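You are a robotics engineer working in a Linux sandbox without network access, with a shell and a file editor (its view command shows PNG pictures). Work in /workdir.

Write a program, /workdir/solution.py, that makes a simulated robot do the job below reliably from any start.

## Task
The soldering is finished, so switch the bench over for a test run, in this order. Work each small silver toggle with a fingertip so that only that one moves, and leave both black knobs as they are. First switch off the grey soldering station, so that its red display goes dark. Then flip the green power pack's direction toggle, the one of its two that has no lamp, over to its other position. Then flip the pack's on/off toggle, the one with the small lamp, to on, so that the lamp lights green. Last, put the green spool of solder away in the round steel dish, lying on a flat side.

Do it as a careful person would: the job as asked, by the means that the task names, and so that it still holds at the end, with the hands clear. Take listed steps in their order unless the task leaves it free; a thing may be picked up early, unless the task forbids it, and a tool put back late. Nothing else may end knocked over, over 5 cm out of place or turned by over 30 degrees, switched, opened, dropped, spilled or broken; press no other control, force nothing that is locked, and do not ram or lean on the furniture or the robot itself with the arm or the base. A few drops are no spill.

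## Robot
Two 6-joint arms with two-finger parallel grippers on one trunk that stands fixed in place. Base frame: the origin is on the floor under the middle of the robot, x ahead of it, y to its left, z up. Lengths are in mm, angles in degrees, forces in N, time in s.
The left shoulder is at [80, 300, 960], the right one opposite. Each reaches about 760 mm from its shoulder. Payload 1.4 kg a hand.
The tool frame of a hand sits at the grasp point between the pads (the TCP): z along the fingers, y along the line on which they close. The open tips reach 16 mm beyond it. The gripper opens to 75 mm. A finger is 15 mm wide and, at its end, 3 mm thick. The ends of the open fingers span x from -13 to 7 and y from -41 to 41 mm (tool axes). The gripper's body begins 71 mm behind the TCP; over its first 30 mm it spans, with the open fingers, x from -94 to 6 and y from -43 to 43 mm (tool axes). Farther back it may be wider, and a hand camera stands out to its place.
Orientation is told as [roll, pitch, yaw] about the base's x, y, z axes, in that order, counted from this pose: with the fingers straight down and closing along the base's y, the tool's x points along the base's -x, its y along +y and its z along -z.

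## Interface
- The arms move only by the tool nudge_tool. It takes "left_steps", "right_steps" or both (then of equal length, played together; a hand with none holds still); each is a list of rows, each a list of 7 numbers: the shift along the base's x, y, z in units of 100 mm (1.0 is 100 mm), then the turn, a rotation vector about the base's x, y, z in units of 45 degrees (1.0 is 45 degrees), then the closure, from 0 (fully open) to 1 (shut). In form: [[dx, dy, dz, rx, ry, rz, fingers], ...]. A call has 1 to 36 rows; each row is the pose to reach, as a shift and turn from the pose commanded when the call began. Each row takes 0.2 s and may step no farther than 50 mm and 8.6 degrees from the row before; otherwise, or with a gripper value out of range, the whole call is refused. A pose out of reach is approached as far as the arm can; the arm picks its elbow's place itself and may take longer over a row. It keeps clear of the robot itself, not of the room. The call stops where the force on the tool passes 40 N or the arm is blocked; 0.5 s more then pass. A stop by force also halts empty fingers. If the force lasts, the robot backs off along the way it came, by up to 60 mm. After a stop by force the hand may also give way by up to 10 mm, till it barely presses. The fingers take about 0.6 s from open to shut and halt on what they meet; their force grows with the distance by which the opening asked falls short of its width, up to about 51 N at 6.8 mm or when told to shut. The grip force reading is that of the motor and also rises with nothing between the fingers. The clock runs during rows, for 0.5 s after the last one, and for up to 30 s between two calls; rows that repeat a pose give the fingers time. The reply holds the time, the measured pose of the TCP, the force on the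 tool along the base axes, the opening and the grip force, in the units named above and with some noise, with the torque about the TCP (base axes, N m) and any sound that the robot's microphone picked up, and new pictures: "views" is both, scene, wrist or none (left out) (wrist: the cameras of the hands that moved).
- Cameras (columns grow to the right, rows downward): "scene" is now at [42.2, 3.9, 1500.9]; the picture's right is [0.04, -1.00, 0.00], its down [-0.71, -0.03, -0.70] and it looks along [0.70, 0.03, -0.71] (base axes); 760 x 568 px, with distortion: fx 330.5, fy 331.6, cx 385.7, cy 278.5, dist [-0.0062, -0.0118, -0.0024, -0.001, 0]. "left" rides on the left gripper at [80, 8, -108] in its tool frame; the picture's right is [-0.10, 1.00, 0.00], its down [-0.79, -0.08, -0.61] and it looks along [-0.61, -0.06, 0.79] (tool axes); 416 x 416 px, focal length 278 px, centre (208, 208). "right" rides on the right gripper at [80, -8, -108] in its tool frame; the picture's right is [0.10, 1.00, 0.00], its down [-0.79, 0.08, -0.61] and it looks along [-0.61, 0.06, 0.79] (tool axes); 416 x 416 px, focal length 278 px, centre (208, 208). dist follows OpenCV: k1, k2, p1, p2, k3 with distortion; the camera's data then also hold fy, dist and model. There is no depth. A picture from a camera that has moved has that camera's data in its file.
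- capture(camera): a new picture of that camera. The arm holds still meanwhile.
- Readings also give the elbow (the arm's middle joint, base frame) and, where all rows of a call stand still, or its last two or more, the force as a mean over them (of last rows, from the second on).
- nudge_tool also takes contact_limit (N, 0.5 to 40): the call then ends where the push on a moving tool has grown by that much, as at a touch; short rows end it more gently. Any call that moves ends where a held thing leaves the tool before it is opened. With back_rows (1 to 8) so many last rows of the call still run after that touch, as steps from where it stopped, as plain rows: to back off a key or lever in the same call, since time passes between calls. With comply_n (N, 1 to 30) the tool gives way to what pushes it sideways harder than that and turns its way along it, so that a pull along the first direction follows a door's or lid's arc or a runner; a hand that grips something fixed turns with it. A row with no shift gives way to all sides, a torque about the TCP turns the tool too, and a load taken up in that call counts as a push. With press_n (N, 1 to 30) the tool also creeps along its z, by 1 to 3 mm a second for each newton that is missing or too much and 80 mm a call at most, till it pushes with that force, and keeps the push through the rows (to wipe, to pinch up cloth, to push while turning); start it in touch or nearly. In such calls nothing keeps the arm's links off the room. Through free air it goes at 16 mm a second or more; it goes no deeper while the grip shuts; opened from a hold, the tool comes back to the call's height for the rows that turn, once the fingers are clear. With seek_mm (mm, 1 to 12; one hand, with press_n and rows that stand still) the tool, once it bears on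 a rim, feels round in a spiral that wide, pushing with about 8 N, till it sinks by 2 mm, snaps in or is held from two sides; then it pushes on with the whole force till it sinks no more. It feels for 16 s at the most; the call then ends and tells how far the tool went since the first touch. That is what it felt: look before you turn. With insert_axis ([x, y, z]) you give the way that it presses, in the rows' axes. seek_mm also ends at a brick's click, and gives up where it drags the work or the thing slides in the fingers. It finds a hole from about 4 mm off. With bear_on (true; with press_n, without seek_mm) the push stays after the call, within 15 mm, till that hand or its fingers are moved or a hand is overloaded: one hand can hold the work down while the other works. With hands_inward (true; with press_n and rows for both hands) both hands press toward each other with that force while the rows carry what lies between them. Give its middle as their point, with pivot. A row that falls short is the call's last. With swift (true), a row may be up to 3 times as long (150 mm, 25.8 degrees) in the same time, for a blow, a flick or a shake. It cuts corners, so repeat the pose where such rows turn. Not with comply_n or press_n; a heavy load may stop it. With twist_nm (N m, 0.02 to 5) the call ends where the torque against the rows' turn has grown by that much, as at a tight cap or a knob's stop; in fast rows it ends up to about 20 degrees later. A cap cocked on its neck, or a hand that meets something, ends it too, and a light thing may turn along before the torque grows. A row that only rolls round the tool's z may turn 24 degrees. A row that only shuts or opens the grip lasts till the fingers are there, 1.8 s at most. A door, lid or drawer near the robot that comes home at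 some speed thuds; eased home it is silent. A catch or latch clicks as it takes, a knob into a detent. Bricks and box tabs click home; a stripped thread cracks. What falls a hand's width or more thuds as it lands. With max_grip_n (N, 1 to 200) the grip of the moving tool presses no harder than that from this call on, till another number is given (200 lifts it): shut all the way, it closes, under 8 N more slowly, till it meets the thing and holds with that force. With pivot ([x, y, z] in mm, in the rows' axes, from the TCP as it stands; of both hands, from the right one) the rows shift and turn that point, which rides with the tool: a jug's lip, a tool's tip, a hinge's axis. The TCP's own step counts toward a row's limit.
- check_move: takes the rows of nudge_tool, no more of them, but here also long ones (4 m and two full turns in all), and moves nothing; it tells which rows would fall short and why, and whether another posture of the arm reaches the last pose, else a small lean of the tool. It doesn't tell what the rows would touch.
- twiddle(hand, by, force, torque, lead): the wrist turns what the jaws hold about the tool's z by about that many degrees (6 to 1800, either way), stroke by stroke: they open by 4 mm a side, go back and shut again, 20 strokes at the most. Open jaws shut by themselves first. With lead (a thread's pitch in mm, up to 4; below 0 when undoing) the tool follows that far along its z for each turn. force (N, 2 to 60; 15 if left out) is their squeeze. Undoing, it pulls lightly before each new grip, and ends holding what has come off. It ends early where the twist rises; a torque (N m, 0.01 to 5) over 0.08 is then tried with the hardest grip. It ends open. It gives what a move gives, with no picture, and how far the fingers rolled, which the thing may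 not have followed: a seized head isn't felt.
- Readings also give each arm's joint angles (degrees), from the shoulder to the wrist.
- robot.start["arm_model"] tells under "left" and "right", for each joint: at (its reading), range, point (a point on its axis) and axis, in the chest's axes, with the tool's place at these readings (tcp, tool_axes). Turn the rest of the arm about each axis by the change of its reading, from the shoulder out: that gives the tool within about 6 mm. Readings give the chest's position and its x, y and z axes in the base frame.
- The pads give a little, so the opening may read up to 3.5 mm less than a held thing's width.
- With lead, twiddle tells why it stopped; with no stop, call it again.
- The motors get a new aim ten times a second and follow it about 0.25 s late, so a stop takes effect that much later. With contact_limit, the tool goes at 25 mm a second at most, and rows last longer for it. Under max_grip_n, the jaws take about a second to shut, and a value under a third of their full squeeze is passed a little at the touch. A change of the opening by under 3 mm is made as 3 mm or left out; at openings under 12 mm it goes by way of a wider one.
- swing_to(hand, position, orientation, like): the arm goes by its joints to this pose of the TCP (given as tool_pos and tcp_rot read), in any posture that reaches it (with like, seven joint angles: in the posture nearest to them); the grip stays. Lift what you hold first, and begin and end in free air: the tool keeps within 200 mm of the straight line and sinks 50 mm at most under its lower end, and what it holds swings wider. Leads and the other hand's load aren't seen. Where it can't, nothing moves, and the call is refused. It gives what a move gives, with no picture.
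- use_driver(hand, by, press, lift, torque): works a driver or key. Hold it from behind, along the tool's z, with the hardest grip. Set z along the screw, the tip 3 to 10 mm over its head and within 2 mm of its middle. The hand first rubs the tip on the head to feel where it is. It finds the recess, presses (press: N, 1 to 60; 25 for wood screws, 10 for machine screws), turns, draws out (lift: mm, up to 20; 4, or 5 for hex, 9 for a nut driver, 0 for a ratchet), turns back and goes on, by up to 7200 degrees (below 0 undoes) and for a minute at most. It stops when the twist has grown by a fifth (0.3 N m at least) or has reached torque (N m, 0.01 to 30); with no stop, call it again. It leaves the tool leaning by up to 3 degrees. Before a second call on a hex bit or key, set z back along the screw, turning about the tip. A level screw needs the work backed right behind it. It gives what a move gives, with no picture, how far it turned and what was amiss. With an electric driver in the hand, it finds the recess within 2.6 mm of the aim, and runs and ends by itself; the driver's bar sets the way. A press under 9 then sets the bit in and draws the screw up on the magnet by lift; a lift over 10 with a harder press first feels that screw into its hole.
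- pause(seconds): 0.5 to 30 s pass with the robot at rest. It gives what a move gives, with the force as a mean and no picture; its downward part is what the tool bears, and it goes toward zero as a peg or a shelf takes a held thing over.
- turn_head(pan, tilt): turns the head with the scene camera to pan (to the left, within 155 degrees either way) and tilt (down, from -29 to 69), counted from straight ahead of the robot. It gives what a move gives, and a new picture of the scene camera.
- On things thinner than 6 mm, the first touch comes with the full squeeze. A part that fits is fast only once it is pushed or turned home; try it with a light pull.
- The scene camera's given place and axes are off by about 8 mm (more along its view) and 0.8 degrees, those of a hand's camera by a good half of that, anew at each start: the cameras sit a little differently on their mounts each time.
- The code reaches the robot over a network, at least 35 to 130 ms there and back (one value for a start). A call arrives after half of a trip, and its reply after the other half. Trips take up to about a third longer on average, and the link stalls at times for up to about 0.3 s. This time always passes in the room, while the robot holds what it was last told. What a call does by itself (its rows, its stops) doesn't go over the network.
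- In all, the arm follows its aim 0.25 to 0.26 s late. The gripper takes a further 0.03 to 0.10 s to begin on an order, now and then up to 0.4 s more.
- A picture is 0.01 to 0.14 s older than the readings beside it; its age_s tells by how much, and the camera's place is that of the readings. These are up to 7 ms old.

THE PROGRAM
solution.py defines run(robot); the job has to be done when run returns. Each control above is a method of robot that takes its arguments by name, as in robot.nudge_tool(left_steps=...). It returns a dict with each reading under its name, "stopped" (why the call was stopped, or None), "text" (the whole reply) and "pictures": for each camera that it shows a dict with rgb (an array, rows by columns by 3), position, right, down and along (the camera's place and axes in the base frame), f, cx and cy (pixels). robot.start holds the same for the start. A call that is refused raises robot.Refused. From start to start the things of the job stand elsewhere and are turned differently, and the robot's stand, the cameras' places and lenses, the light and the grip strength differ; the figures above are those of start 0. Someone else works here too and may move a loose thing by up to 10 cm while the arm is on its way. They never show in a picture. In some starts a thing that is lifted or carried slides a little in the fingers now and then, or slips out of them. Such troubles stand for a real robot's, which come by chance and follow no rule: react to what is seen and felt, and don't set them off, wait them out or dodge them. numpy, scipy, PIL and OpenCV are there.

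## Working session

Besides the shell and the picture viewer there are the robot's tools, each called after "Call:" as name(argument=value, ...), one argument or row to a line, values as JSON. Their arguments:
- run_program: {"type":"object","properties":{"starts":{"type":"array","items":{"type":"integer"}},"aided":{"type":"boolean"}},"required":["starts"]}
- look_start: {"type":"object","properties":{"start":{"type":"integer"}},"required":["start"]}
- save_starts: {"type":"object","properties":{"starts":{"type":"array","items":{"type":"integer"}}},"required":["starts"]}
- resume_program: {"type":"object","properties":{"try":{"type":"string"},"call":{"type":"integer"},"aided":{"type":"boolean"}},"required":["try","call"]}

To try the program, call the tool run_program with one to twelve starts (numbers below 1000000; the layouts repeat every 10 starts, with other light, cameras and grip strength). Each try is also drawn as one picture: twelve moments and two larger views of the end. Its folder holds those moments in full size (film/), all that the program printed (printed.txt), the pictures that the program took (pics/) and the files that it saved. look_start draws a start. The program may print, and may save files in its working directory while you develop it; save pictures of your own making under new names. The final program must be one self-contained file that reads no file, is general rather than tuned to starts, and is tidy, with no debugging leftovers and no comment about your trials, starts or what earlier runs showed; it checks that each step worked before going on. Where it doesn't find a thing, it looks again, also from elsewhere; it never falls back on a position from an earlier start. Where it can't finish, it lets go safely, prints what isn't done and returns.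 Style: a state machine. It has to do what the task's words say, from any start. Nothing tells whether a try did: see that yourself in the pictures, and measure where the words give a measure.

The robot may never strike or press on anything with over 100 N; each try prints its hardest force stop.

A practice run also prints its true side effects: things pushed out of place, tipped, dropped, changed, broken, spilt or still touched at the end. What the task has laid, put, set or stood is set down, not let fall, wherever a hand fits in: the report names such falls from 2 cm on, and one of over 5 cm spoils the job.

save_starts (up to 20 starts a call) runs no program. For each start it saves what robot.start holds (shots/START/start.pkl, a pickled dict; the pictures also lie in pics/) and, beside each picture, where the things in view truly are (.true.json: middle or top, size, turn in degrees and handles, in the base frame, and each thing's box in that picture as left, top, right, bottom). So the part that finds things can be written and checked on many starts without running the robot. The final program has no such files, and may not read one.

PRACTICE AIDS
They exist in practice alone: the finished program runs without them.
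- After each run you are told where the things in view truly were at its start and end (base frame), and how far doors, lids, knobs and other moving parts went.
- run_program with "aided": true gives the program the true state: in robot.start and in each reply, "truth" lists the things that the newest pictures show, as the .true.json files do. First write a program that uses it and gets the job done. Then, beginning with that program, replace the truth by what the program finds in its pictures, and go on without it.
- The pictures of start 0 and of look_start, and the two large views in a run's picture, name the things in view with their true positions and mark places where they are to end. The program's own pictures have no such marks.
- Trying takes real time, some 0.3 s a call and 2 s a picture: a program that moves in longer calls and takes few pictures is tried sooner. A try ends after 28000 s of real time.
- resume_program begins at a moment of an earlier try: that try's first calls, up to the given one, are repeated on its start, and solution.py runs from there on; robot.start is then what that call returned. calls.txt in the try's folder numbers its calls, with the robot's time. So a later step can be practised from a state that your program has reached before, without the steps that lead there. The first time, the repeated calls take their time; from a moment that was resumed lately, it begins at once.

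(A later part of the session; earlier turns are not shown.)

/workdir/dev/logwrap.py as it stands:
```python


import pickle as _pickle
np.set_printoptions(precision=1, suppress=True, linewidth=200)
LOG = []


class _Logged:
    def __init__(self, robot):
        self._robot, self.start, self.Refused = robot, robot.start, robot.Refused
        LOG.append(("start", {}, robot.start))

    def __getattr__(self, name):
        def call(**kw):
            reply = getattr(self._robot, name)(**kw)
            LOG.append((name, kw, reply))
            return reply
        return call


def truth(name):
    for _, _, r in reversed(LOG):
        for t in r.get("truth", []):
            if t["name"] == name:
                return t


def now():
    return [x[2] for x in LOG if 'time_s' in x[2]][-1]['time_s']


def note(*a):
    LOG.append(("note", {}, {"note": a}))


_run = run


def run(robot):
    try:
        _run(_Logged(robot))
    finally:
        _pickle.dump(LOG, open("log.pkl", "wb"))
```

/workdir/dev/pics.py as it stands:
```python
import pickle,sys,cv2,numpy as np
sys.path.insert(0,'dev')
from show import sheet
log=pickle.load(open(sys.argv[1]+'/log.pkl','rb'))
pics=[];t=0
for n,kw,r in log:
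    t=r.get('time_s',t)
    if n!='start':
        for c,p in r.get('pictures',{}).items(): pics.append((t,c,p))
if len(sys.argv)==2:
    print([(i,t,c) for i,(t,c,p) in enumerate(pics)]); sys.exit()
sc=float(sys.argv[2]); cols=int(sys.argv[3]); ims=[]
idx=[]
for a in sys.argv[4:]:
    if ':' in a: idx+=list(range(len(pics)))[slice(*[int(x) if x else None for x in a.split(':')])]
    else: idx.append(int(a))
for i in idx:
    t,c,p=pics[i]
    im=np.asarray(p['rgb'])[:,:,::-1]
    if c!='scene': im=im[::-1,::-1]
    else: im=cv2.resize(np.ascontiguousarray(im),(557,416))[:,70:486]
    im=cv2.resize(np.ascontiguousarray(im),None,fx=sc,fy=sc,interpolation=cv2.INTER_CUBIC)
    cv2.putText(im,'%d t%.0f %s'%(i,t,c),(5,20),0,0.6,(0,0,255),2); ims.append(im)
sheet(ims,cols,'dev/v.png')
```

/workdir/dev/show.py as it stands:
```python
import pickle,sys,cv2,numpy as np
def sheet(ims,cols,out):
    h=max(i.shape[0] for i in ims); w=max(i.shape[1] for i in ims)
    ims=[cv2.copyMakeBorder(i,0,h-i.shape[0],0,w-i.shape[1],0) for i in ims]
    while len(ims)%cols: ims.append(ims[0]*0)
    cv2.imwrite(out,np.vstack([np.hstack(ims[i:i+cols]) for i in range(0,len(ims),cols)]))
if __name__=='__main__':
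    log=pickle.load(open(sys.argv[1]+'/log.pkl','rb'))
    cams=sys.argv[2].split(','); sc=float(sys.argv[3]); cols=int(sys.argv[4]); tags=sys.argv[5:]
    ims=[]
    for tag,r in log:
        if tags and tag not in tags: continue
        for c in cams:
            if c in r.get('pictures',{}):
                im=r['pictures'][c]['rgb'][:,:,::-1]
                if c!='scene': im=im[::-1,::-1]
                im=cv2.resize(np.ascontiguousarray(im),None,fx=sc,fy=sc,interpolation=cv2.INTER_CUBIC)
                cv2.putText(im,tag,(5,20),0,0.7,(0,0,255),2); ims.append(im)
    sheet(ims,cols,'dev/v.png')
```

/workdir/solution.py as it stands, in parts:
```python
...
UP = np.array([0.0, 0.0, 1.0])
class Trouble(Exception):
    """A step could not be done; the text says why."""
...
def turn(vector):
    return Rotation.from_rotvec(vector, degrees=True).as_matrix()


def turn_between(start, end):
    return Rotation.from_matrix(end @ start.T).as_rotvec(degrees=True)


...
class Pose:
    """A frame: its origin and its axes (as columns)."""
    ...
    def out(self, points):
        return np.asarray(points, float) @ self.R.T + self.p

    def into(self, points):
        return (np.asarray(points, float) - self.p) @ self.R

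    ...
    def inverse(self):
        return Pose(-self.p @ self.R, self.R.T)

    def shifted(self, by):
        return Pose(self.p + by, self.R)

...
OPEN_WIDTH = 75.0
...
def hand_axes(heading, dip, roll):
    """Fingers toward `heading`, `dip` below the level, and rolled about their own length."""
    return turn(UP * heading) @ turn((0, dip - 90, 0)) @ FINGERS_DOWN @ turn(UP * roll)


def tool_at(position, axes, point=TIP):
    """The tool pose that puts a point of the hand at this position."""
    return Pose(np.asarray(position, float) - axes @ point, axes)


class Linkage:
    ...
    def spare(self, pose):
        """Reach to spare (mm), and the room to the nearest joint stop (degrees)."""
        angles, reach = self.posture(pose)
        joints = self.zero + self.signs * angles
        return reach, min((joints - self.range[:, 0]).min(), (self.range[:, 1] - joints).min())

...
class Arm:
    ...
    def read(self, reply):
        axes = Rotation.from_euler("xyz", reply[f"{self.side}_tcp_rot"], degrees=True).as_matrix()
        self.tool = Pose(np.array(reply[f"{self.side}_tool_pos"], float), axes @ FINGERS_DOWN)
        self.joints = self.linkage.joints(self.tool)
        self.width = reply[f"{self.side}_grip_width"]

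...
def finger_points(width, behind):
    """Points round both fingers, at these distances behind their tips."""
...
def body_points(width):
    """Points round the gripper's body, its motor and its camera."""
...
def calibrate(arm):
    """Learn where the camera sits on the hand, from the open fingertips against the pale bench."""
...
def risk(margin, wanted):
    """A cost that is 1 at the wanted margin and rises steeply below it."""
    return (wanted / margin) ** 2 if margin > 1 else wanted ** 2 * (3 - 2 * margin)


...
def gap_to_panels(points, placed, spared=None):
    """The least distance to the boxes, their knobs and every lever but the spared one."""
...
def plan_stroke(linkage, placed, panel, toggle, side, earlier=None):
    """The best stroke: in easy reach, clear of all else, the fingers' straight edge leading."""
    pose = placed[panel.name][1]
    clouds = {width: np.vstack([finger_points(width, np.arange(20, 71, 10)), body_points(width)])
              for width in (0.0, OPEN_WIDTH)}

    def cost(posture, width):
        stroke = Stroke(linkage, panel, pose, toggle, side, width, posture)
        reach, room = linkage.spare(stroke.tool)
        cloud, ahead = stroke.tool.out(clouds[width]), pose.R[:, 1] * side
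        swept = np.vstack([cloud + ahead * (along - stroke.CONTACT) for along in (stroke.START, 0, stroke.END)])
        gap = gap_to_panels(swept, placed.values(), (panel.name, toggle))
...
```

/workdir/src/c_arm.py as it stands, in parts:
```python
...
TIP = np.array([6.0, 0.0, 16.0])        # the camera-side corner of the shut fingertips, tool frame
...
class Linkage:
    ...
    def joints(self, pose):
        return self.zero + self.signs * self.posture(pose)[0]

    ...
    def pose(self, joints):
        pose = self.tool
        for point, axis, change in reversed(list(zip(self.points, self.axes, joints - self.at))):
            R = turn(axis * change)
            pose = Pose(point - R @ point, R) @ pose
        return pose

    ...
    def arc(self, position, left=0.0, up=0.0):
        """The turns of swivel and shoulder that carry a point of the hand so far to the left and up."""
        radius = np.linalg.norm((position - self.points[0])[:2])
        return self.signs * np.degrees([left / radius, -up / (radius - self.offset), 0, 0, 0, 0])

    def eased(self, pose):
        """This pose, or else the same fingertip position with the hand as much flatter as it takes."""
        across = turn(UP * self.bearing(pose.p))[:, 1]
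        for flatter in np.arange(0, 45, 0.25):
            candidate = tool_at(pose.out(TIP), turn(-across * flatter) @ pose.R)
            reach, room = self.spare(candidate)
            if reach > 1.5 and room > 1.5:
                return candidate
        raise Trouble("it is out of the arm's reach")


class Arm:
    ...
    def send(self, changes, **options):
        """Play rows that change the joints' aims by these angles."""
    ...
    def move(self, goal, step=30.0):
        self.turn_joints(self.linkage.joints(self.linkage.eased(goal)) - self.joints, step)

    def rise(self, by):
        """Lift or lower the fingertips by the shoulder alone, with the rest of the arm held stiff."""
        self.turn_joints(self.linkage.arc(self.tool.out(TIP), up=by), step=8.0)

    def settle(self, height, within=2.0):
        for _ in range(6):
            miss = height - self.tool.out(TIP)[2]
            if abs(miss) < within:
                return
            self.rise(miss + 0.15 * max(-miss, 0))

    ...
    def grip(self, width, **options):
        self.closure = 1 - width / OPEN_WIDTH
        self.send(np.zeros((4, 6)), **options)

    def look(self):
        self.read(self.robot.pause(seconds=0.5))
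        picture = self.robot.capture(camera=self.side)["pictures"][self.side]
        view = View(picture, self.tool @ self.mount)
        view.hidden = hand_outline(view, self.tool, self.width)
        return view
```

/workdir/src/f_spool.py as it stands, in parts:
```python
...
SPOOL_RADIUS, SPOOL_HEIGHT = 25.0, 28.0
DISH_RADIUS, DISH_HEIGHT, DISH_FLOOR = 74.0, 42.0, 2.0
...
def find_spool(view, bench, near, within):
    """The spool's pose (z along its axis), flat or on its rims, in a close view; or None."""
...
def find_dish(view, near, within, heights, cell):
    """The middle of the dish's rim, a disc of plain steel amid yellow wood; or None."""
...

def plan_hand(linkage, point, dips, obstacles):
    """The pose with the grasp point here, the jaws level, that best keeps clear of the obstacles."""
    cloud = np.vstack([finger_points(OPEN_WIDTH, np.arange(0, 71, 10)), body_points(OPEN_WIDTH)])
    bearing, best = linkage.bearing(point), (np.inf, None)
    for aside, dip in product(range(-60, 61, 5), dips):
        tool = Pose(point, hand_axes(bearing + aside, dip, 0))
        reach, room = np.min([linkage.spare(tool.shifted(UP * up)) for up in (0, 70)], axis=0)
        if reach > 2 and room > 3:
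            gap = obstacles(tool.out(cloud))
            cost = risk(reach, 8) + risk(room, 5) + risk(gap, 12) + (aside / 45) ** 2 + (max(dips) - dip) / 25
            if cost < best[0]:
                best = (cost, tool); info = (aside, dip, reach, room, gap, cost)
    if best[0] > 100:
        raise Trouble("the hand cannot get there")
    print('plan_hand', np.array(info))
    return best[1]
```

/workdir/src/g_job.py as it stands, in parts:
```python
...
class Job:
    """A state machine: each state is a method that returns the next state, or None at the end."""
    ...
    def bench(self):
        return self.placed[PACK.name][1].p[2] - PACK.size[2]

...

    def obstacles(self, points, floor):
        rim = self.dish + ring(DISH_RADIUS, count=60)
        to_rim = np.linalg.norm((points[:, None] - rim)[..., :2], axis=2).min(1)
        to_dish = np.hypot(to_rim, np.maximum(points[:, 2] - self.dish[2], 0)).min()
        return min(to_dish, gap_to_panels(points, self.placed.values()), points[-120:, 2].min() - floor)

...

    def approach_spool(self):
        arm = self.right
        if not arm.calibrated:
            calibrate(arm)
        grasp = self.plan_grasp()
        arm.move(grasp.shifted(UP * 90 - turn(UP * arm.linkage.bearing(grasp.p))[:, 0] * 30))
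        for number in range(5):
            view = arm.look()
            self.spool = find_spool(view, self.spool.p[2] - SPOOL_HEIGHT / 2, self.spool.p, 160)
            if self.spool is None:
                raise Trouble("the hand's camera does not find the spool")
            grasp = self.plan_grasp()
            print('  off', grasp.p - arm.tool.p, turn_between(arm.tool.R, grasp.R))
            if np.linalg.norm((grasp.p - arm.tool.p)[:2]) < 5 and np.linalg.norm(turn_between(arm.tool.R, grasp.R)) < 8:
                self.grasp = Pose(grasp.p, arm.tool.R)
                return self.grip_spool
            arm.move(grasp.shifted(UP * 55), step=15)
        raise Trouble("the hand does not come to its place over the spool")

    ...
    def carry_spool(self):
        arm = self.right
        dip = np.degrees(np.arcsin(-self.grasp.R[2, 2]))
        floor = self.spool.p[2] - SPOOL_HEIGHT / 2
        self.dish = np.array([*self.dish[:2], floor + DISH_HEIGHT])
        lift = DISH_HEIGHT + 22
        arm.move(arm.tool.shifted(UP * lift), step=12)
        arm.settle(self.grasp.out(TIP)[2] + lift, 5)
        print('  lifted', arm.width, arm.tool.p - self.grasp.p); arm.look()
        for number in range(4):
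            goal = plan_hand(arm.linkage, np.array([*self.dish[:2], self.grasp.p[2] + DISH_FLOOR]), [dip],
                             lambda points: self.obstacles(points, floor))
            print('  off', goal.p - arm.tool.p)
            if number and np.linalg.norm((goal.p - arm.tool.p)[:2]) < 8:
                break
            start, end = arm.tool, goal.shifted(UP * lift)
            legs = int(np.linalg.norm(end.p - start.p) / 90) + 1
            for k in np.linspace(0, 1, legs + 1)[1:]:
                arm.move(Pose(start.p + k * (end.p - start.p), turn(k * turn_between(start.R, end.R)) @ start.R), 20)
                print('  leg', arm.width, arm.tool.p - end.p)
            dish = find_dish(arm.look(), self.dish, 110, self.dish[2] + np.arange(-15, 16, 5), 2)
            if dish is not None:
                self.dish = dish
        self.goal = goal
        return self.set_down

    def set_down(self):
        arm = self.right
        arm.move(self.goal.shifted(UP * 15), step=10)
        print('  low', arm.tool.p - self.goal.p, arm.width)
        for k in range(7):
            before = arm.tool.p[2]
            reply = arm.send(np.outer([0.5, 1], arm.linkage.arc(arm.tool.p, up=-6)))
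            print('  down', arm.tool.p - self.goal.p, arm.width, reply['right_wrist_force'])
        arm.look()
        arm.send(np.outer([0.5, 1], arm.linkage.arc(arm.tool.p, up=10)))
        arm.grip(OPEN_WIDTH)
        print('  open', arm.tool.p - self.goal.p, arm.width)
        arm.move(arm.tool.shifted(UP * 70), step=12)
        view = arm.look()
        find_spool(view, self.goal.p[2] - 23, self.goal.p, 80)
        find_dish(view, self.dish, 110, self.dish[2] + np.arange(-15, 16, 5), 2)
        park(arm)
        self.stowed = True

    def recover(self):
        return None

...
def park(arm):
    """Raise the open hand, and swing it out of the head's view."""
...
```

```bash
cd /workdir && python3 - <<'E'
import re
s=open('src/f_spool.py').read()
i=s.index('def plan_hand')
s=s[:i]+'''def choose_pose(linkage, options, gap):
    """Of these (penalty, tool pose) options, the one in easy reach that best keeps clear of things."""
    cloud = np.vstack([finger_points(OPEN_WIDTH, np.arange(10, 71, 10)), body_points(OPEN_WIDTH)])
    best = (60.0, None)
    for penalty, tool in options:
        reach, room = linkage.spare(tool)
        cost = penalty + risk(reach, 7) + risk(room, 5)
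        if cost < best[0]:
            cost += risk(gap(tool.out(cloud)), 14)
            if cost < best[0]:
                best = (cost, tool); info = (np.degrees(np.arcsin(-tool.R[2, 2])), reach, room, gap(tool.out(cloud)), penalty, cost)
    if best[1] is None:
        raise Trouble("the hand cannot get there")
    print('choose', np.array(info))
    return best[1]
'''
open('src/f_spool.py','w').write(s)
s=open('src/g_job.py').read()
i=s.index('    def obstacles(');j=s.index('    def approach_spool')
s=s[:i]+'''    def gap_to_things(self, points):
        to_rim = np.abs(np.linalg.norm((points - self.dish)[:, :2], axis=1) - DISH_RADIUS)
        to_dish = np.hypot(to_rim, np.maximum(points[:, 2] - self.dish[2], 0)).min()
        to_bench = points[:, 2].min() - (self.spool.p[2] - SPOOL_HEIGHT / 2)
        return min(to_dish, to_bench, gap_to_panels(points, self.placed.values()))

    def plan_grasp(self):
        """The jaws level and across the upper flange; shallower where the reach is short."""
        linkage, flange = self.right.linkage, self.spool.p + UP * (SPOOL_HEIGHT / 2 - 2)
        bearing = linkage.bearing(flange)
        return choose_pose(linkage, (
            ((aside / 40) ** 2 + (66 - dip) / 25 + depth / 8,
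             tool_at(flange, hand_axes(bearing + aside, dip, 0), np.array([-1, 0, depth])))
            for aside, dip, depth in product(range(-60, 61, 10), range(66, 25, -2), (0, 4, 8))), self.gap_to_things)

'''+s[j:]
s=s.replace('''            goal = plan_hand(arm.linkage, np.array([*self.dish[:2], self.grasp.p[2] + DISH_FLOOR]), [dip],
                             lambda points: self.obstacles(points, floor))
''','''            rest = np.array([*self.dish[:2], self.spool.p[2] + DISH_FLOOR])
            bearing = arm.linkage.bearing(rest)
            goal = choose_pose(arm.linkage, (((aside / 40) ** 2, tool_at(rest, hand_axes(bearing + aside, dip, 0), self.held.p))
                                             for aside in range(-60, 61, 5)), self.gap_to_things)
''')
s=s.replace("find_spool(view, self.goal.p[2] - 23, self.goal.p, 80)","find_spool(view, self.spool.p[2] - 12, self.goal.p, 80)")
open('src/g_job.py','w').write(s)
E
cat > build.sh <<'E'
cd /workdir; cat src/[a-g]_*.py dev/logwrap.py > solution.py
if [ "$1" = spool ]; then echo "Job.inspect_switch = Job.survey_spool" >> solution.py; fi
python3 -c "import solution"
E
sh build.sh spool
```

```text
(no output)
```

Call:
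run_program(
  starts=[0,2],
  aided=true,
)

```text
start 0: the program ran to its end; ended at 37 s after 20 calls; force stops 0; side effects: none; picture: runs/012_start0/film.png
truly, at the start (base frame, mm): power pack switch middle [580.0, 92.0, 914.0], turned to -0.0 degrees (shut 0.0, open 40.0); spool of solder middle [669.0, -273.0, 866.0], turned -41.0 degrees; parts dish top [554.0, -100.0, 864.0], turned 177.0 degrees; power pack cord middle [538.0, 348.0, 863.0]; steel parts dish middle [554.0, -100.0, 871.0], turned 177.0 degrees; red feeder wire middle [546.0, 53.0, 854.0]; soldering station cord middle [690.0, 353.0, 862.0]; black feeder wire middle [568.0, 46.0, 854.0]; power pack middle [640.0, 110.0, 876.0], turned 0.0 degrees; throttle knob middle [670.0, 108.0, 911.0], turned to 0.0 degrees (shut 0.0, open 270.0); steel gluing weight middle [700.0, -100.0, 860.0], turned 0.0 degrees; medium track section middle [780.0, -165.0, 851.0], turned 0.0 degrees; brown box van middle [700.0, -19.0, 869.0], turned 0.0 degrees
truly, at the end (base frame, mm): power pack switch middle [580.0, 92.0, 914.0], turned to -0.0 degrees (shut 0.0, open 40.0); spool of solder middle [761.0, -283.0, 866.0], turned -40.0 degrees; parts dish top [554.0, -100.0, 864.0], turned 177.0 degrees; medium track section middle [780.0, -165.0, 851.0], turned 0.0 degrees; steel gluing weight middle [700.0, -100.0, 860.0], turned 0.0 degrees; steel parts dish middle [554.0, -100.0, 871.0], turned 177.0 degrees; power pack cord middle [538.0, 348.0, 863.0]; power pack plug middle [520.0, 498.0, 960.0], turned 0.0 degrees; brown box van middle [700.0, -19.0, 869.0], turned 0.0 degrees; brass track gauge middle [880.0, -90.0, 855.0], turned 0.0 degrees; pencil middle [950.0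, -185.0, 854.0], turned 3.0 degrees; blue shunter loco middle [840.0, -19.0, 869.0], turned 0.0 degrees; offcut of ties middle [955.0, -120.0, 851.0], turned 55.0 degrees; black feeder wire middle [568.0, 46.0, 854.0]; red feeder wire middle [546.0, 53.0, 854.0]; soldering station cord middle [690.0, 353.0, 862.0]
truly, parts that move: power pack switch turns from 0 (shut) to 40 (open) degrees: -0 at the start, -0 to -0 on the way, -0 at the end; throttle knob turns from 0 (shut) to 270 (open) degrees: 0 at the start, 0 to 0 on the way, 0 at the end; soldering station switch turns from 0 (shut) to 40 (open) degrees: 40 at the start, 40 to 40 on the way, 40 at the end
STATE survey_panels 0.0
scene power pack 0.6323168873786926 [614.2 114.  940. ] 2.0
scene soldering station 0.6936912536621094 [800.1 136.  958. ] 0.0
STATE survey_spool 1.1
dish (0.1662220060825348, array([532., -88., 930.]))
spots [array([ 633. , -241.7,  913. ])]
STATE approach_spool 17.9
mount [ 3.6 -2.1  1. ] [-0.   0.3  0.  -0.3] 1
choose [56.  26.  43.2 17.1  0.4  1.2]
spool fits [0.77, inf] (array([ 684.6, -260.8,  873.2]), array([ 0., -0.,  1.]))
choose [48.  21.3 44.8 16.9  0.7  1.5]
  off [  79.8  -15.8 -125.3] [ 0.6 -7.  -2.1]
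spool fits [0.52, inf] (array([ 783.9, -275. ,  881.3]), array([ 0., -0.,  1.]))
approach_spool: the hand cannot get there
STATE recover 36.9
Not done: switch off the soldering station
Not done: flip the direction toggle
Not done: switch on the power pack
Not done: put the spool in the dish

start 2: the program ran to its end; ended at 75 s after 44 calls; force stops 0; side effects: solder spool was dropped, not set down; spool of solder was let fall 6 cm into its place; picture: runs/012_start2/film.png
truly, at the start (base frame, mm): direction switch middle [611.0, 42.0, 914.0], turned to -0.0 degrees (shut 0.0, open 40.0); power pack switch middle [580.0, 42.0, 914.0], turned to -0.0 degrees (shut 0.0, open 40.0); spool of solder middle [740.0, -391.0, 866.0], turned 128.0 degrees; parts dish top [553.0, -203.0, 864.0], turned -169.0 degrees; power pack cord middle [538.0, 298.0, 863.0]; steel parts dish middle [553.0, -203.0, 871.0], turned -169.0 degrees; power pack plug middle [520.0, 448.0, 960.0], turned 0.0 degrees; soldering station plug middle [630.0, 448.0, 960.0], turned 0.0 degrees; soldering station cord middle [690.0, 303.0, 862.0]; red feeder wire middle [546.0, 3.0, 854.0]; steel gluing weight middle [700.0, -150.0, 860.0], turned 0.0 degrees; black feeder wire middle [568.0, -4.0, 854.0]; power pack middle [640.0, 60.0, 876.0], turned 0.0 degrees; throttle knob middle [670.0, 58.0, 911.0], turned to 0.0 degrees (shut 0.0, open 270.0); brown box van middle [700.0, -69.0, 869.0], turned 0.0 degrees; medium track section middle [780.0, -215.0, 851.0], turned 0.0 degrees
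truly, at the end (base frame, mm): direction switch middle [611.0, 42.0, 914.0], turned to -0.0 degrees (shut 0.0, open 40.0); power pack switch middle [580.0, 42.0, 914.0], turned to -0.0 degrees (shut 0.0, open 40.0); spool of solder middle [668.0, -299.0, 866.0], turned 164.0 degrees; parts dish top [553.0, -203.0, 864.0], turned -169.0 degrees; steel parts dish middle [553.0, -203.0, 871.0], turned -169.0 degrees; medium track section middle [780.0, -215.0, 851.0], turned 0.0 degrees; steel gluing weight middle [700.0, -150.0, 860.0], turned 0.0 degrees; power pack cord middle [538.0, 298.0, 863.0]; brown box van middle [700.0, -69.0, 869.0], turned 0.0 degrees; soldering station plug middle [630.0, 448.0, 960.0], turned 0.0 degrees; brass track gauge middle [880.0, -140.0, 855.0], turned 0.0 degrees; blue shunter loco middle [840.0, -69.0, 869.0], turned 0.0 degrees; pencil middle [950.0, -235.0, 854.0], turned 3.0 degrees; black feeder wire middle [568.0, -4.0, 854.0]; soldering station cord middle [690.0, 303.0, 862.0]; red feeder wire middle [546.0, 3.0, 854.0]
truly, parts that move: direction switch turns from 0 (shut) to 40 (open) degrees: -0 at the start, -0 to -0 on the way, -0 at the end; power pack switch turns from 0 (shut) to 40 (open) degrees: -0 at the start, -0 to -0 on the way, -0 at the end; throttle knob turns from 0 (shut) to 270 (open) degrees: 0 at the start, 0 to 0 on the way, 0 at the end; soldering station switch turns from 0 (shut) to 40 (open) degrees: 40 at the start, 40 to 40 on the way, 40 at the end
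STATE survey_panels 0.0
scene power pack 0.6466242074966431 [613.8  64.3 930. ] 0.0
scene soldering station 0.6377972364425659 [802.1  84.  948. ] 0.0
STATE survey_spool 1.1
dish (0.1982678920030594, array([ 532., -188.,  920.]))
spots [array([ 707.6, -376.2,  903. ])]
STATE approach_spool 17.9
mount [ 2.  -0.5 -0.7] [ 0.  -0.1 -0.   0.1] 2
choose [42.  15.  39.4 16.8  1.   1.9]
spool fits [1.16, 1.84, 1.98, 2.02] (array([ 752.4, -395.2,  849.5]), array([ 0.1, -0. ,  1. ]))
choose [36.   6.2 29.6  9.4  2.2  5.7]
  off [  68.7  -20.6 -126. ] [-0.8 -6.1 -1. ]
spool fits [0.76, inf] (array([ 757.4, -398.6,  854.4]), array([ 0.1, -0.1,  1. ]))
choose [34.   7.2 31.   4.3  2.3 13.8]
  off [  3.9  -4.5 -56.8] [ 0.1  0.3 -0.5]
spool fits [0.75, inf] (array([ 758.6, -399.4,  854.3]), array([ 0.1, -0.1,  1. ]))
choose [34.   6.  29.2  4.3  2.3 14.2]
  off [  4.8  -0.8 -46.2] [0.2 0.8 0.2]
STATE grip_spool 44.4
spool fits [inf] None
  in jaws None [-1.3  0.1 -7.7]
  width 49.6 [-6.2 -1.6 -0.4]
STATE carry_spool 62.9
  lifted 49.6 [-3.3  1.  65.1]
choose [ 33.2 218.1  51.8   4.6   0.    9.3]
  off [-216.8  211.3  -58.6]
  leg 48.6 [ 155.9 -160.7  -14.7]
carry_spool: the right arm was stopped on its way
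STATE recover 74.5
Not done: switch off the soldering station
Not done: flip the direction toggle
Not done: switch on the power pack
Not done: put the spool in the dish
```

```bash
cd /workdir && python3 dev/pics.py runs/012_start2 && python3 dev/pics.py runs/012_start2 1.2 3 -6 -5 -4 -3 -2 -1; tail -12 runs/012_start2/calls.txt; python3 - <<'E'
import pickle
log=pickle.load(open('runs/012_start2/log.pkl','rb'))
for n,kw,r in log[-8:]:
    print(n, r.get('text','')[:900]); print('--')
E
```

```text
[(0, 1.1, 'scene'), (1, 17.9, 'scene'), (2, 24.6, 'right'), (3, 27.9, 'right'), (4, 31.1, 'right'), (5, 36.2, 'right'), (6, 40.9, 'right'), (7, 44.4, 'right'), (8, 48.2, 'right'), (9, 62.9, 'right'), (10, 69.6, 'right')]
33 56.2 s nudge_tool
34 58.2 s nudge_tool
35 60.2 s nudge_tool
36 61.8 s nudge_tool
37 62.9 s pause
38 62.9 s capture
39 65.9 s nudge_tool
40 68.5 s nudge_tool
41 69.6 s pause
42 69.7 s capture
43 72.5 s nudge_tool
44 74.5 s nudge_tool
pause time_s: 62.9
left_tool_pos: [395.9, 303.2, 1019.4]
left_tcp_rot: [0.0, -15.3, -0.1]
left_wrist_force: [0.2, -0.7, 0.2]
left_mean force: [0.88, -0.07, 0.62]
left_wrist_torque: [0.0, 0.01, -0.01]
left_grip_width: 75.0
left_finger_force: 0.1
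left_joint angles: [-0.6, 10.1, 0.0, 83.9, 70.7, 89.8, -0.6]
left_elbow: [125.9, 301.0, 1220.0]
right_tool_pos: [757.6, -396.7, 870.3]
right_tcp_rot: [0.8, -57.7, -8.5]
right_wrist_force: [-2.5, 0.4, 1.6]
right_mean force: [-2.73, 0.65, 0.73]
right_wrist_torque: [-0.01, -0.16, 0.0]
right_grip_width: 49.6
right_finger_force: 53.9
right_joint angles: [-8.0, 73.1, 0.0, 30.8, 18.4, 89.7, 0.3]
right_elbow: [330.0, -337.9, 1037.0]
chest position: [-0.1, -0.0, 960.2]
chest axes: [[1.0, 0.0, 0.0], [0.0, 1.0, 0.0], [0.0, 0.0, 1.0]]
head pan, tilt: [-0.1, 41.9]
--
capture taken
--
nudge_tool time_s: 65.9
left_tool_pos: [395.9, 303.2, 1019.4]
left_tcp_rot: [0.0, -15.3, -0.1]
left_wrist_force: [1.0, -0.7, 0.0]
left_wrist_torque: [0.0, 0.03, 0.0]
left_grip_width: 75.0
left_finger_force: 0.0
left_joint angles: [-0.6, 10.1, 0.0, 83.9, 70.7, 89.8, -0.6]
left_elbow: [125.9, 301.0, 1220.0]
right_tool_pos: [744.7, -396.4, 905.6]
right_tcp_rot: [0.2, -55.5, -8.2]
right_wrist_force: [3.5, -0.3, -0.5]
right_wrist_torque: [0.02, 0.05, -0.01]
right_grip_width: 49.6
right_finger_force: 54.2
right_joint angles: [-8.0, 69.6, 0.0, 28.2, 26.6, 89.9, 0.1]
right_elbow: [325.0, -337.0, 1052.0]
right joints allow a turn about the tool's z of: [120.0, -120.0]
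chest position: [-0.1, -0.0, 960.2]
chest axes: [[1.0, 0.0, 0.0], [0.0, 1.0, 0.0], [0.0, 0.0, 1.0]]
head pan, tilt: [-0.1, 41.9]
--
nudge_tool time_s: 68.5
left_tool_pos: [395.8, 303.4, 1019.2]
left_tcp_rot: [0.0, -15.3, -0.1]
left_wrist_force: [1.1, -0.2, 0.3]
left_wrist_torque: [0.02, 0.03, -0.03]
left_grip_width: 75.0
left_finger_force: 0.1
left_joint angles: [-0.6, 10.1, 0.0, 83.9, 70.7, 89.8, -0.6]
left_elbow: [125.9, 301.0, 1220.0]
right_tool_pos: [748.2, -397.3, 935.0]
right_tcp_rot: [0.2, -58.3, -8.2]
right_wrist_force: [10.8, -1.8, -0.3]
right_wrist_torque: [0.03, 0.12, -0.04]
right_grip_width: 49.6
right_finger_force: 53.3
right_joint angles: [-8.1, 68.0, 0.0, 26.6, 27.2, 89.9, 0.1]
right_elbow: [322.0, -337.0, 1059.0]
right joints allow a turn about the tool's z of: [120.0, -120.0]
chest position: [-0.1, -0.0, 960.2]
chest axes: [[1.0, 0.0, 0.0], [0.0, 1.0, 0.0], [0.0, 0.0, 1.0]]
head pan, tilt: [-0.1, 41.9]
--
pause time_s: 69.6
left_tool_pos: [395.8, 303.4, 1019.2]
left_tcp_rot: [0.0, -15.3, -0.1]
left_wrist_force: [0.8, -0.3, 0.3]
left_mean force: [0.68, -0.06, 0.73]
left_wrist_torque: [0.04, 0.04, 0.02]
left_grip_width: 75.0
left_finger_force: 0.1
left_joint angles: [-0.6, 10.1, 0.0, 83.9, 70.7, 89.8, -0.6]
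left_elbow: [125.9, 301.0, 1220.0]
right_tool_pos: [747.1, -397.0, 930.9]
right_tcp_rot: [0.2, -57.7, -8.2]
right_wrist_force: [-5.4, 1.7, -2.3]
right_mean force: [-4.1, 0.83, -2.25]
right_wrist_torque: [0.01, -0.09, -0.07]
right_grip_width: 49.6
right_finger_force: 53.6
right_joint angles: [-8.1, 67.9, 0.0, 27.4, 27.0, 89.9, 0.1]
right_elbow: [322.0, -337.0, 1059.0]
chest position: [-0.1, -0.0, 960.2]
chest axes: [[1.0, 0.0, 0.0], [0.0, 1.0, 0.0], [0.0, 0.0, 1.0]]
head pan, tilt: [-0.1, 41.9]
--
capture taken
--
nudge_tool time_s: 72.5
left_tool_pos: [395.8, 303.3, 1019.2]
left_tcp_rot: [0.0, -15.3, -0.1]
left_wrist_force: [0.2, -0.2, 0.5]
left_wrist_torque: [0.0, 0.03, 0.02]
left_grip_width: 75.0
left_finger_force: 0.0
left_joint angles: [-0.5, 10.1, 0.0, 83.9, 70.7, 89.8, -0.6]
left_elbow: [125.9, 301.0, 1220.0]
right_tool_pos: [686.2, -346.4, 921.6]
right_tcp_rot: [0.0, -55.9, -2.9]
right_wrist_force: [-8.2, 1.2, -3.4]
right_wrist_torque: [-0.02, 0.02, -0.01]
right_grip_width: 48.6
right_finger_force: 47.5
right_joint angles: [-4.5, 45.1, 0.0, 70.9, 8.1, 88.6, -0.9]
right_elbow: [265.9, -316.1, 1146.2]
right joints allow a turn about the tool's z of: [120.0, -110.0]
chest position: [-0.1, -0.0, 960.2]
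chest axes: [[1.0, 0.0, 0.0], [0.0, 1.0, 0.0], [0.0, 0.0, 1.0]]
head pan, tilt: [-0.1, 41.9]
--
nudge_tool time_s: 74.5
left_tool_pos: [395.7, 303.3, 1019.2]
left_tcp_rot: [0.0, -15.3, -0.1]
left_wrist_force: [-0.8, 0.5, -0.5]
left_wrist_torque: [0.0, -0.01, 0.0]
left_grip_width: 75.0
left_finger_force: 0.1
left_joint angles: [-0.5, 10.1, 0.0, 83.9, 70.7, 89.8, -0.6]
left_elbow: [125.9, 301.0, 1220.0]
right_tool_pos: [660.6, -301.6, 958.3]
right_tcp_rot: [0.1, -60.9, 1.9]
right_wrist_force: [-0.9, -0.2, -1.2]
right_wrist_torque: [-0.01, 0.03, -0.01]
right_grip_width: 0.0
right_finger_force: 41.7
right_joint angles: [-0.7, 34.2, 0.0, 84.4, 0.5, 87.7, -1.3]
right_elbow: [228.1, -302.1, 1178.0]
right joints allow a turn about the tool's z of: [120.0, -110.0]
chest position: [-0.1, -0.0, 960.2]
chest axes: [[1.0, 0.0, 0.0], [0.0, 1.0, 0.0], [0.0, 0.0, 1.0]]
head pan, tilt: [-0.1, 41.9]
stopped in row 6 (right hand): the held thing left the tool; the commanded pose is now the measured one
--
```

View /workdir/dev/v.png

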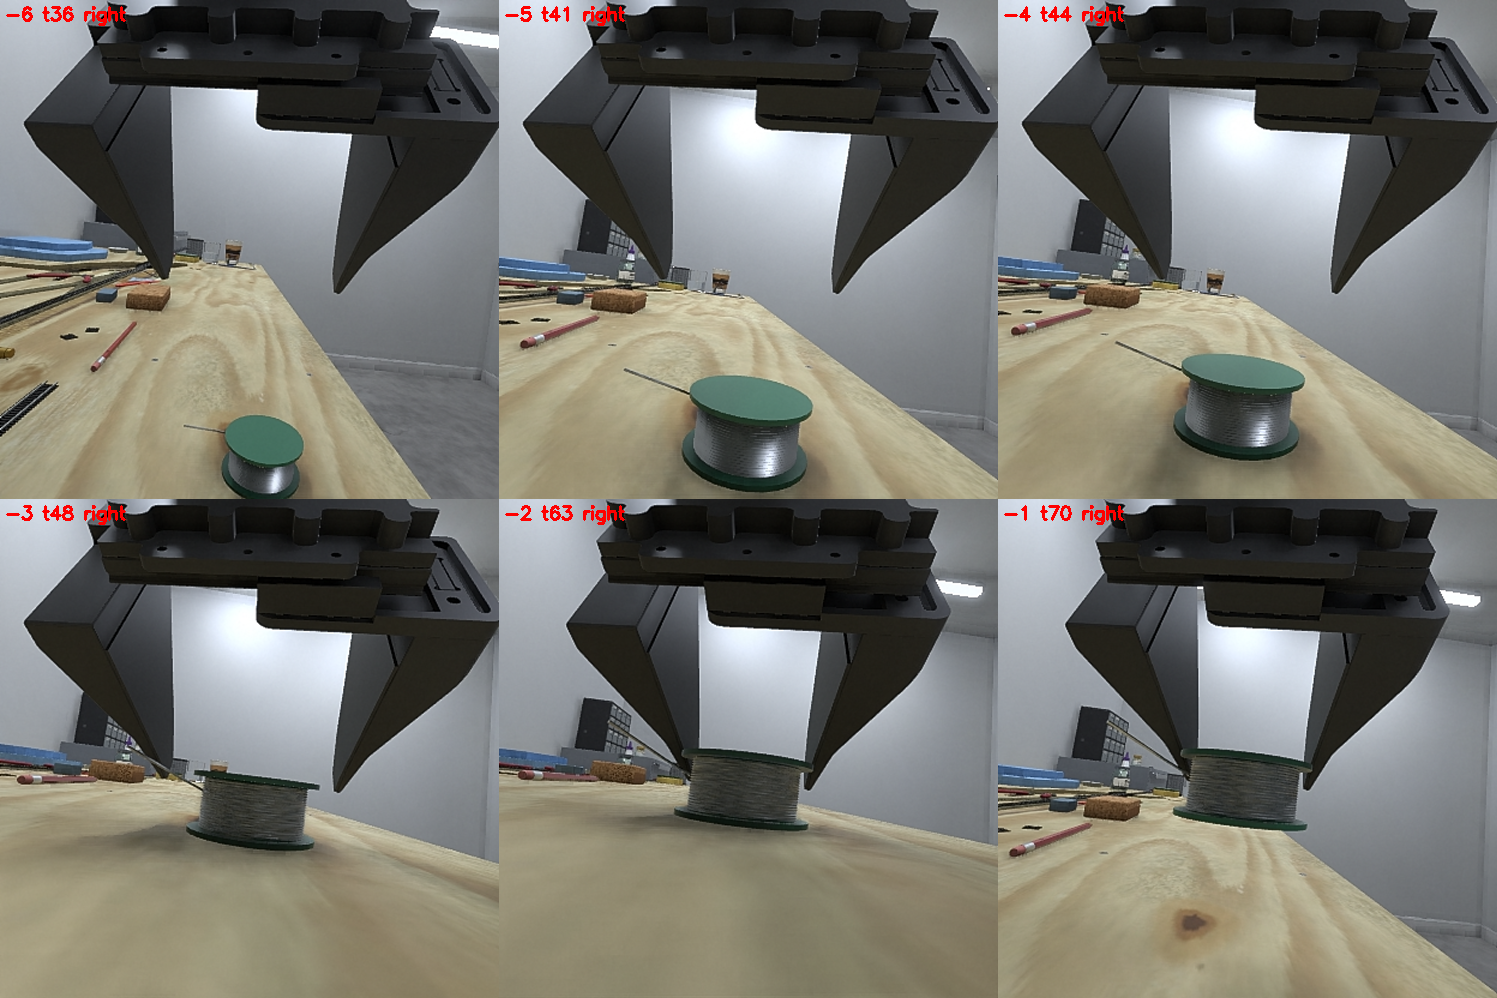

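View /workdir/runs/012_start2/film.png

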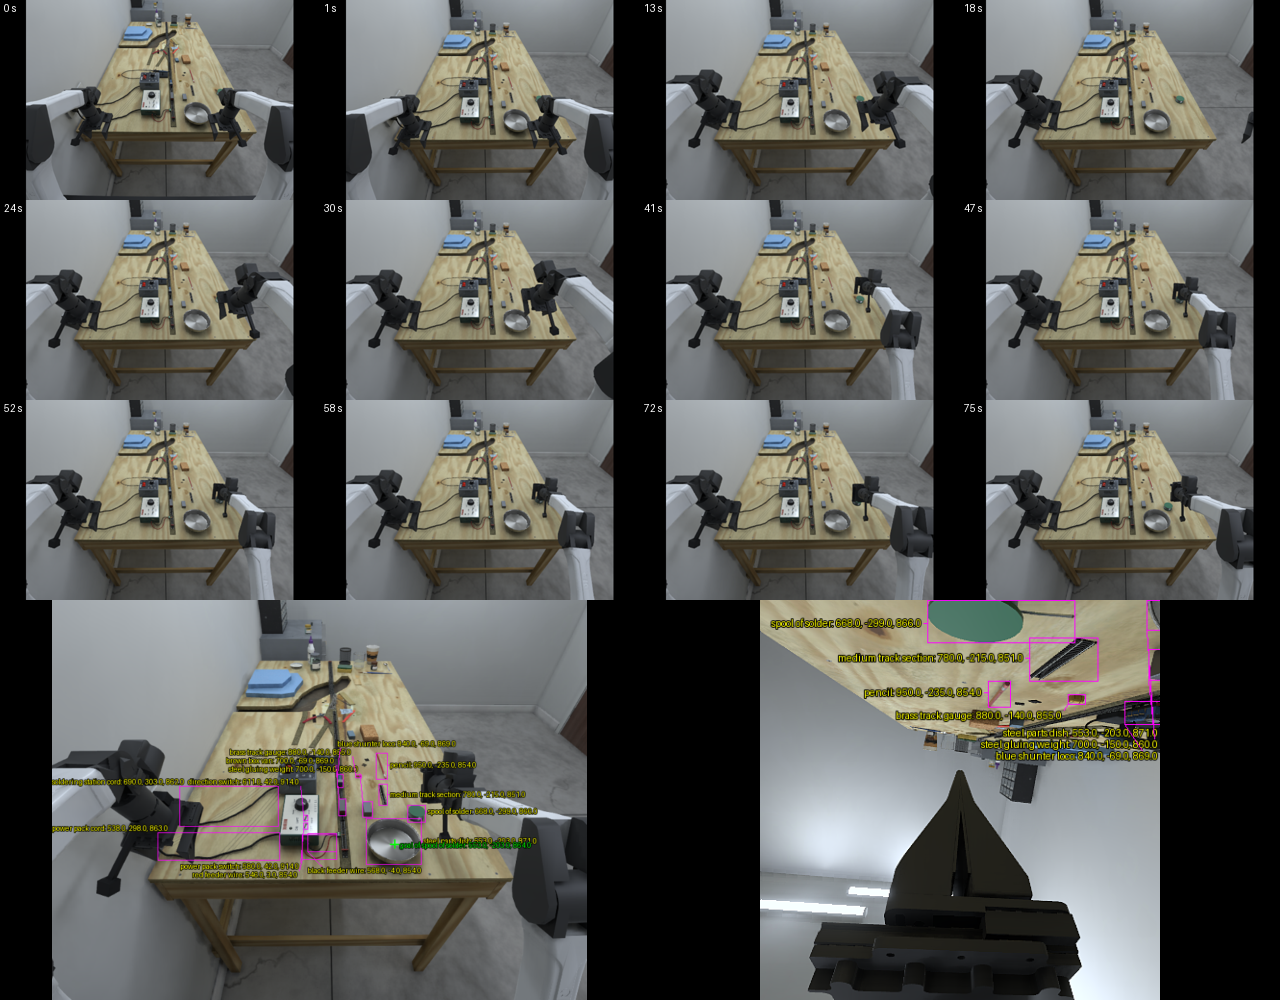

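```bash
cd /workdir && python3 - <<'E'
s=open('src/c_arm.py').read()
s=s.replace('''    def eased(self, pose):''','''    def swung(self, pose, left=0.0, up=0.0):
        return self.pose(self.joints(pose) + self.arc(pose.out(TIP), left, up))

    def eased(self, pose):''')
s=s.replace('''    def rise(self, by):''','''    def glide(self, goal, step=15.0):
        """Move along a straight line."""
        start = self.tool
        legs = int(np.linalg.norm(goal.p - start.p) / 70) + 1
        for share in np.arange(1, legs + 1) / legs:
            self.move(Pose(start.p + share * (goal.p - start.p), turn(share * turn_between(start.R, goal.R)) @ start.R), step)
            print('   leg', self.width, self.tool.p)

    def rise(self, by):''')
open('src/c_arm.py','w').write(s)

s=open('src/f_spool.py').read()
s=s.replace('def choose_pose(linkage, options, gap):','def choose_pose(linkage, options, width, gap):')
s=s.replace("finger_points(OPEN_WIDTH, np.arange(10, 71, 10)), body_points(OPEN_WIDTH)","finger_points(width, np.arange(20, 71, 10)), body_points(width)")
s=s.replace('''    if best[1] is None:
        raise Trouble("the hand cannot get there")
    print('choose', np.array(info))
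''','''    print('choose', best[1] and np.array(info))
''').replace("best = (60.0, None)","best = (8.0, None)")
open('src/f_spool.py','w').write(s)

s=open('src/g_job.py').read()
i=s.index('    def plan_grasp(');j=s.index('    def recover')
s=s[:i]+'''    def plan_grasp(self):
        """Level jaws that reach well down both sides of the spool; None where it lies too far off."""
        linkage, tips = self.right.linkage, self.spool.p + UP * (7 - SPOOL_HEIGHT / 2)
        bearing = linkage.bearing(tips)
        options = (((aside / 40) ** 2 + (66 - dip) / 25, tool_at(tips, hand_axes(bearing + aside, dip, 0)))
                   for aside, dip in product(range(-60, 61, 10), range(66, 43, -2)))
        return choose_pose(linkage, options, OPEN_WIDTH, self.gap_to_things)

    def plan_press(self):
        """Shut fingertips on top of the spool, with the camera turned aside from the bench."""
        linkage, top = self.right.linkage, self.spool.p + UP * SPOOL_HEIGHT / 2
        bearing = linkage.bearing(top)
        options = ((abs(past - 6) / 8 + (45 - dip) / 25,
                    tool_at(top + turn(UP * bearing)[:, 0] * past, hand_axes(bearing, dip, 80)))
                   for past, dip in product((6, 0, -6, -12), range(44, 10, -2)))
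        return choose_pose(linkage, options, 0.0, self.gap_to_things)

    def look_at_spool(self, within):
        spool = find_spool(self.right.look(), self.spool.p[2] - SPOOL_HEIGHT / 2, self.spool.p, within)
        if spool is None:
            raise Trouble("the hand's camera does not find the spool")
        self.spool = spool

    def approach_spool(self):
        arm = self.right
        if not arm.calibrated:
            calibrate(arm)
        bearing = arm.linkage.bearing(self.spool.p)
        arm.closure = 0.0
        arm.move(tool_at(self.spool.p + turn(UP * bearing) @ (-80, 0, 80), hand_axes(bearing, 62, 0)))
        self.look_at_spool(180)
        return self.hover_over_spool

    def hover_over_spool(self):
        arm = self.right
        for number in range(6):
            grasp = self.plan_grasp()
            if grasp is None:
                return self.draw_spool_nearer
            hover = arm.linkage.swung(grasp, up=45)
            print('  off', hover.p - arm.tool.p, turn_between(arm.tool.R, hover.R))
            if np.linalg.norm((hover.out(TIP) - arm.tool.out(TIP))[:2]) < 4 and np.linalg.norm(turn_between(arm.tool.R, hover.R)) < 8:
                self.grasp = grasp
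                return self.grip_spool
            arm.move(hover.shifted(UP * 15 * (number == 0)), step=15)
            self.look_at_spool(180)
        raise Trouble("the hand does not come to its place over the spool")

    def draw_spool_nearer(self):
        arm = self.right
        for number in range(6):
            press = self.plan_press()
            if press is None:
                raise Trouble("the spool is out of reach")
            hover = arm.linkage.swung(press, up=25)
            print('  off', hover.p - arm.tool.p, turn_between(arm.tool.R, hover.R), arm.tool.R[:, 0])
            if number and np.linalg.norm((hover.out(TIP) - arm.tool.out(TIP))[:2]) < 4:
                break
            arm.closure = 1.0
            arm.move(hover.shifted(UP * 25 * (number == 0)), step=15)
            self.look_at_spool(180)
        top = self.spool.p[2] + SPOOL_HEIGHT / 2
        arm.rise(top - arm.tool.out(TIP)[2])
        print('  touch', arm.tool.out(TIP) - self.spool.p)
        reply = arm.send(np.outer([0.3, 0.6, 1], arm.linkage.arc(arm.tool.p, up=-24)))
        print('  press', arm.tool.out(TIP) - self.spool.p, reply['right_wrist_force'])
        arm.look()
        tip, (outward, left, _) = arm.tool.out(TIP), turn(UP * arm.linkage.bearing(self.spool.p)).T
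        path = [arm.linkage.joints(tool_at(tip - outward * 100 * k + UP * 12 * min(1, 5 * k), turn(left * 12 * k) @ arm.tool.R)) - arm.joints
                for k in np.linspace(0, 1, 21)[1:]]
        reply = arm.send(path)
        print('  drawn', arm.tool.out(TIP) - self.spool.p, reply['right_wrist_force'])
        arm.look()
        arm.rise(70)
        self.spool = self.spool.shifted(-outward * 80)
        self.draws += 1
        return self.approach_spool if self.draws < 3 else None

    draws = 0

    def grip_spool(self):
        arm = self.right
        arm.settle(self.grasp.out(TIP)[2] + 1, 3)
        spool = find_spool(arm.look(), self.spool.p[2] - SPOOL_HEIGHT / 2, self.spool.p, 400)
        print('  in jaws', spool and arm.tool.into(spool.p), self.grasp.into(self.spool.p), self.grasp.p - arm.tool.p)
        arm.grip(0)
        print('  width', arm.width, self.grasp.p - arm.tool.p)
        arm.look()
        self.grasp = arm.tool
        self.held = arm.tool.inverse() @ self.spool
        return self.carry_spool

    def carry_spool(self):
        arm = self.right
        dip = np.degrees(np.arcsin(-self.grasp.R[2, 2]))
        floor = self.spool.p[2] - SPOOL_HEIGHT / 2
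        self.dish = np.array([*self.dish[:2], floor + DISH_HEIGHT])
        lift = DISH_HEIGHT + 25
        arm.settle(self.grasp.out(TIP)[2] + lift, 6)
        print('  lifted', arm.width, arm.tool.p - self.grasp.p); arm.look()
        for number in range(4):
            rest = np.array([*self.dish[:2], self.spool.p[2] + DISH_FLOOR])
            bearing = arm.linkage.bearing(rest)
            goal = choose_pose(arm.linkage, (((aside / 40) ** 2, tool_at(rest, hand_axes(bearing + aside, dip, 0), self.held.p))
                                             for aside in range(-60, 61, 5)), 60.0, self.gap_to_things)
            end = arm.linkage.swung(goal, up=lift)
            print('  off', end.p - arm.tool.p)
            if number and np.linalg.norm((end.p - arm.tool.p)[:2]) < 8:
                break
            arm.glide(end)
            dish = find_dish(arm.look(), self.dish, 110, self.dish[2] + np.arange(-15, 16, 5), 2)
            if dish is not None:
                self.dish = dish
        self.goal = goal
        return self.set_down

    def set_down(self):
        arm = self.right
        arm.settle(self.goal.out(TIP)[2] + 15, 5)
        print('  low', arm.tool.p - self.goal.p, arm.width)
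        for k in range(7):
            before = arm.tool.p[2]
            reply = arm.send(np.outer([0.5, 1], arm.linkage.arc(arm.tool.p, up=-6)))
            print('  down', arm.tool.p - self.goal.p, arm.width, reply['right_wrist_force'])
        arm.look()
        arm.send(np.outer([0.5, 1], arm.linkage.arc(arm.tool.p, up=15)))
        arm.grip(66)
        print('  open', arm.tool.p - self.goal.p, arm.width)
        arm.rise(70)
        view = arm.look()
        find_spool(view, self.spool.p[2] - 12, self.goal.p, 80)
        find_dish(view, self.dish, 110, self.dish[2] + np.arange(-15, 16, 5), 2)
        park(arm)
        self.stowed = True

'''+s[j:]
open('src/g_job.py','w').write(s)
E
sh build.sh spool; python3 -c "
from solution import *
print(hand_axes(0,30,80))"
```

```text
[[-0.1  0.5  0.9]
 [ 1.   0.2  0. ]
 [-0.2  0.9 -0.5]]
```

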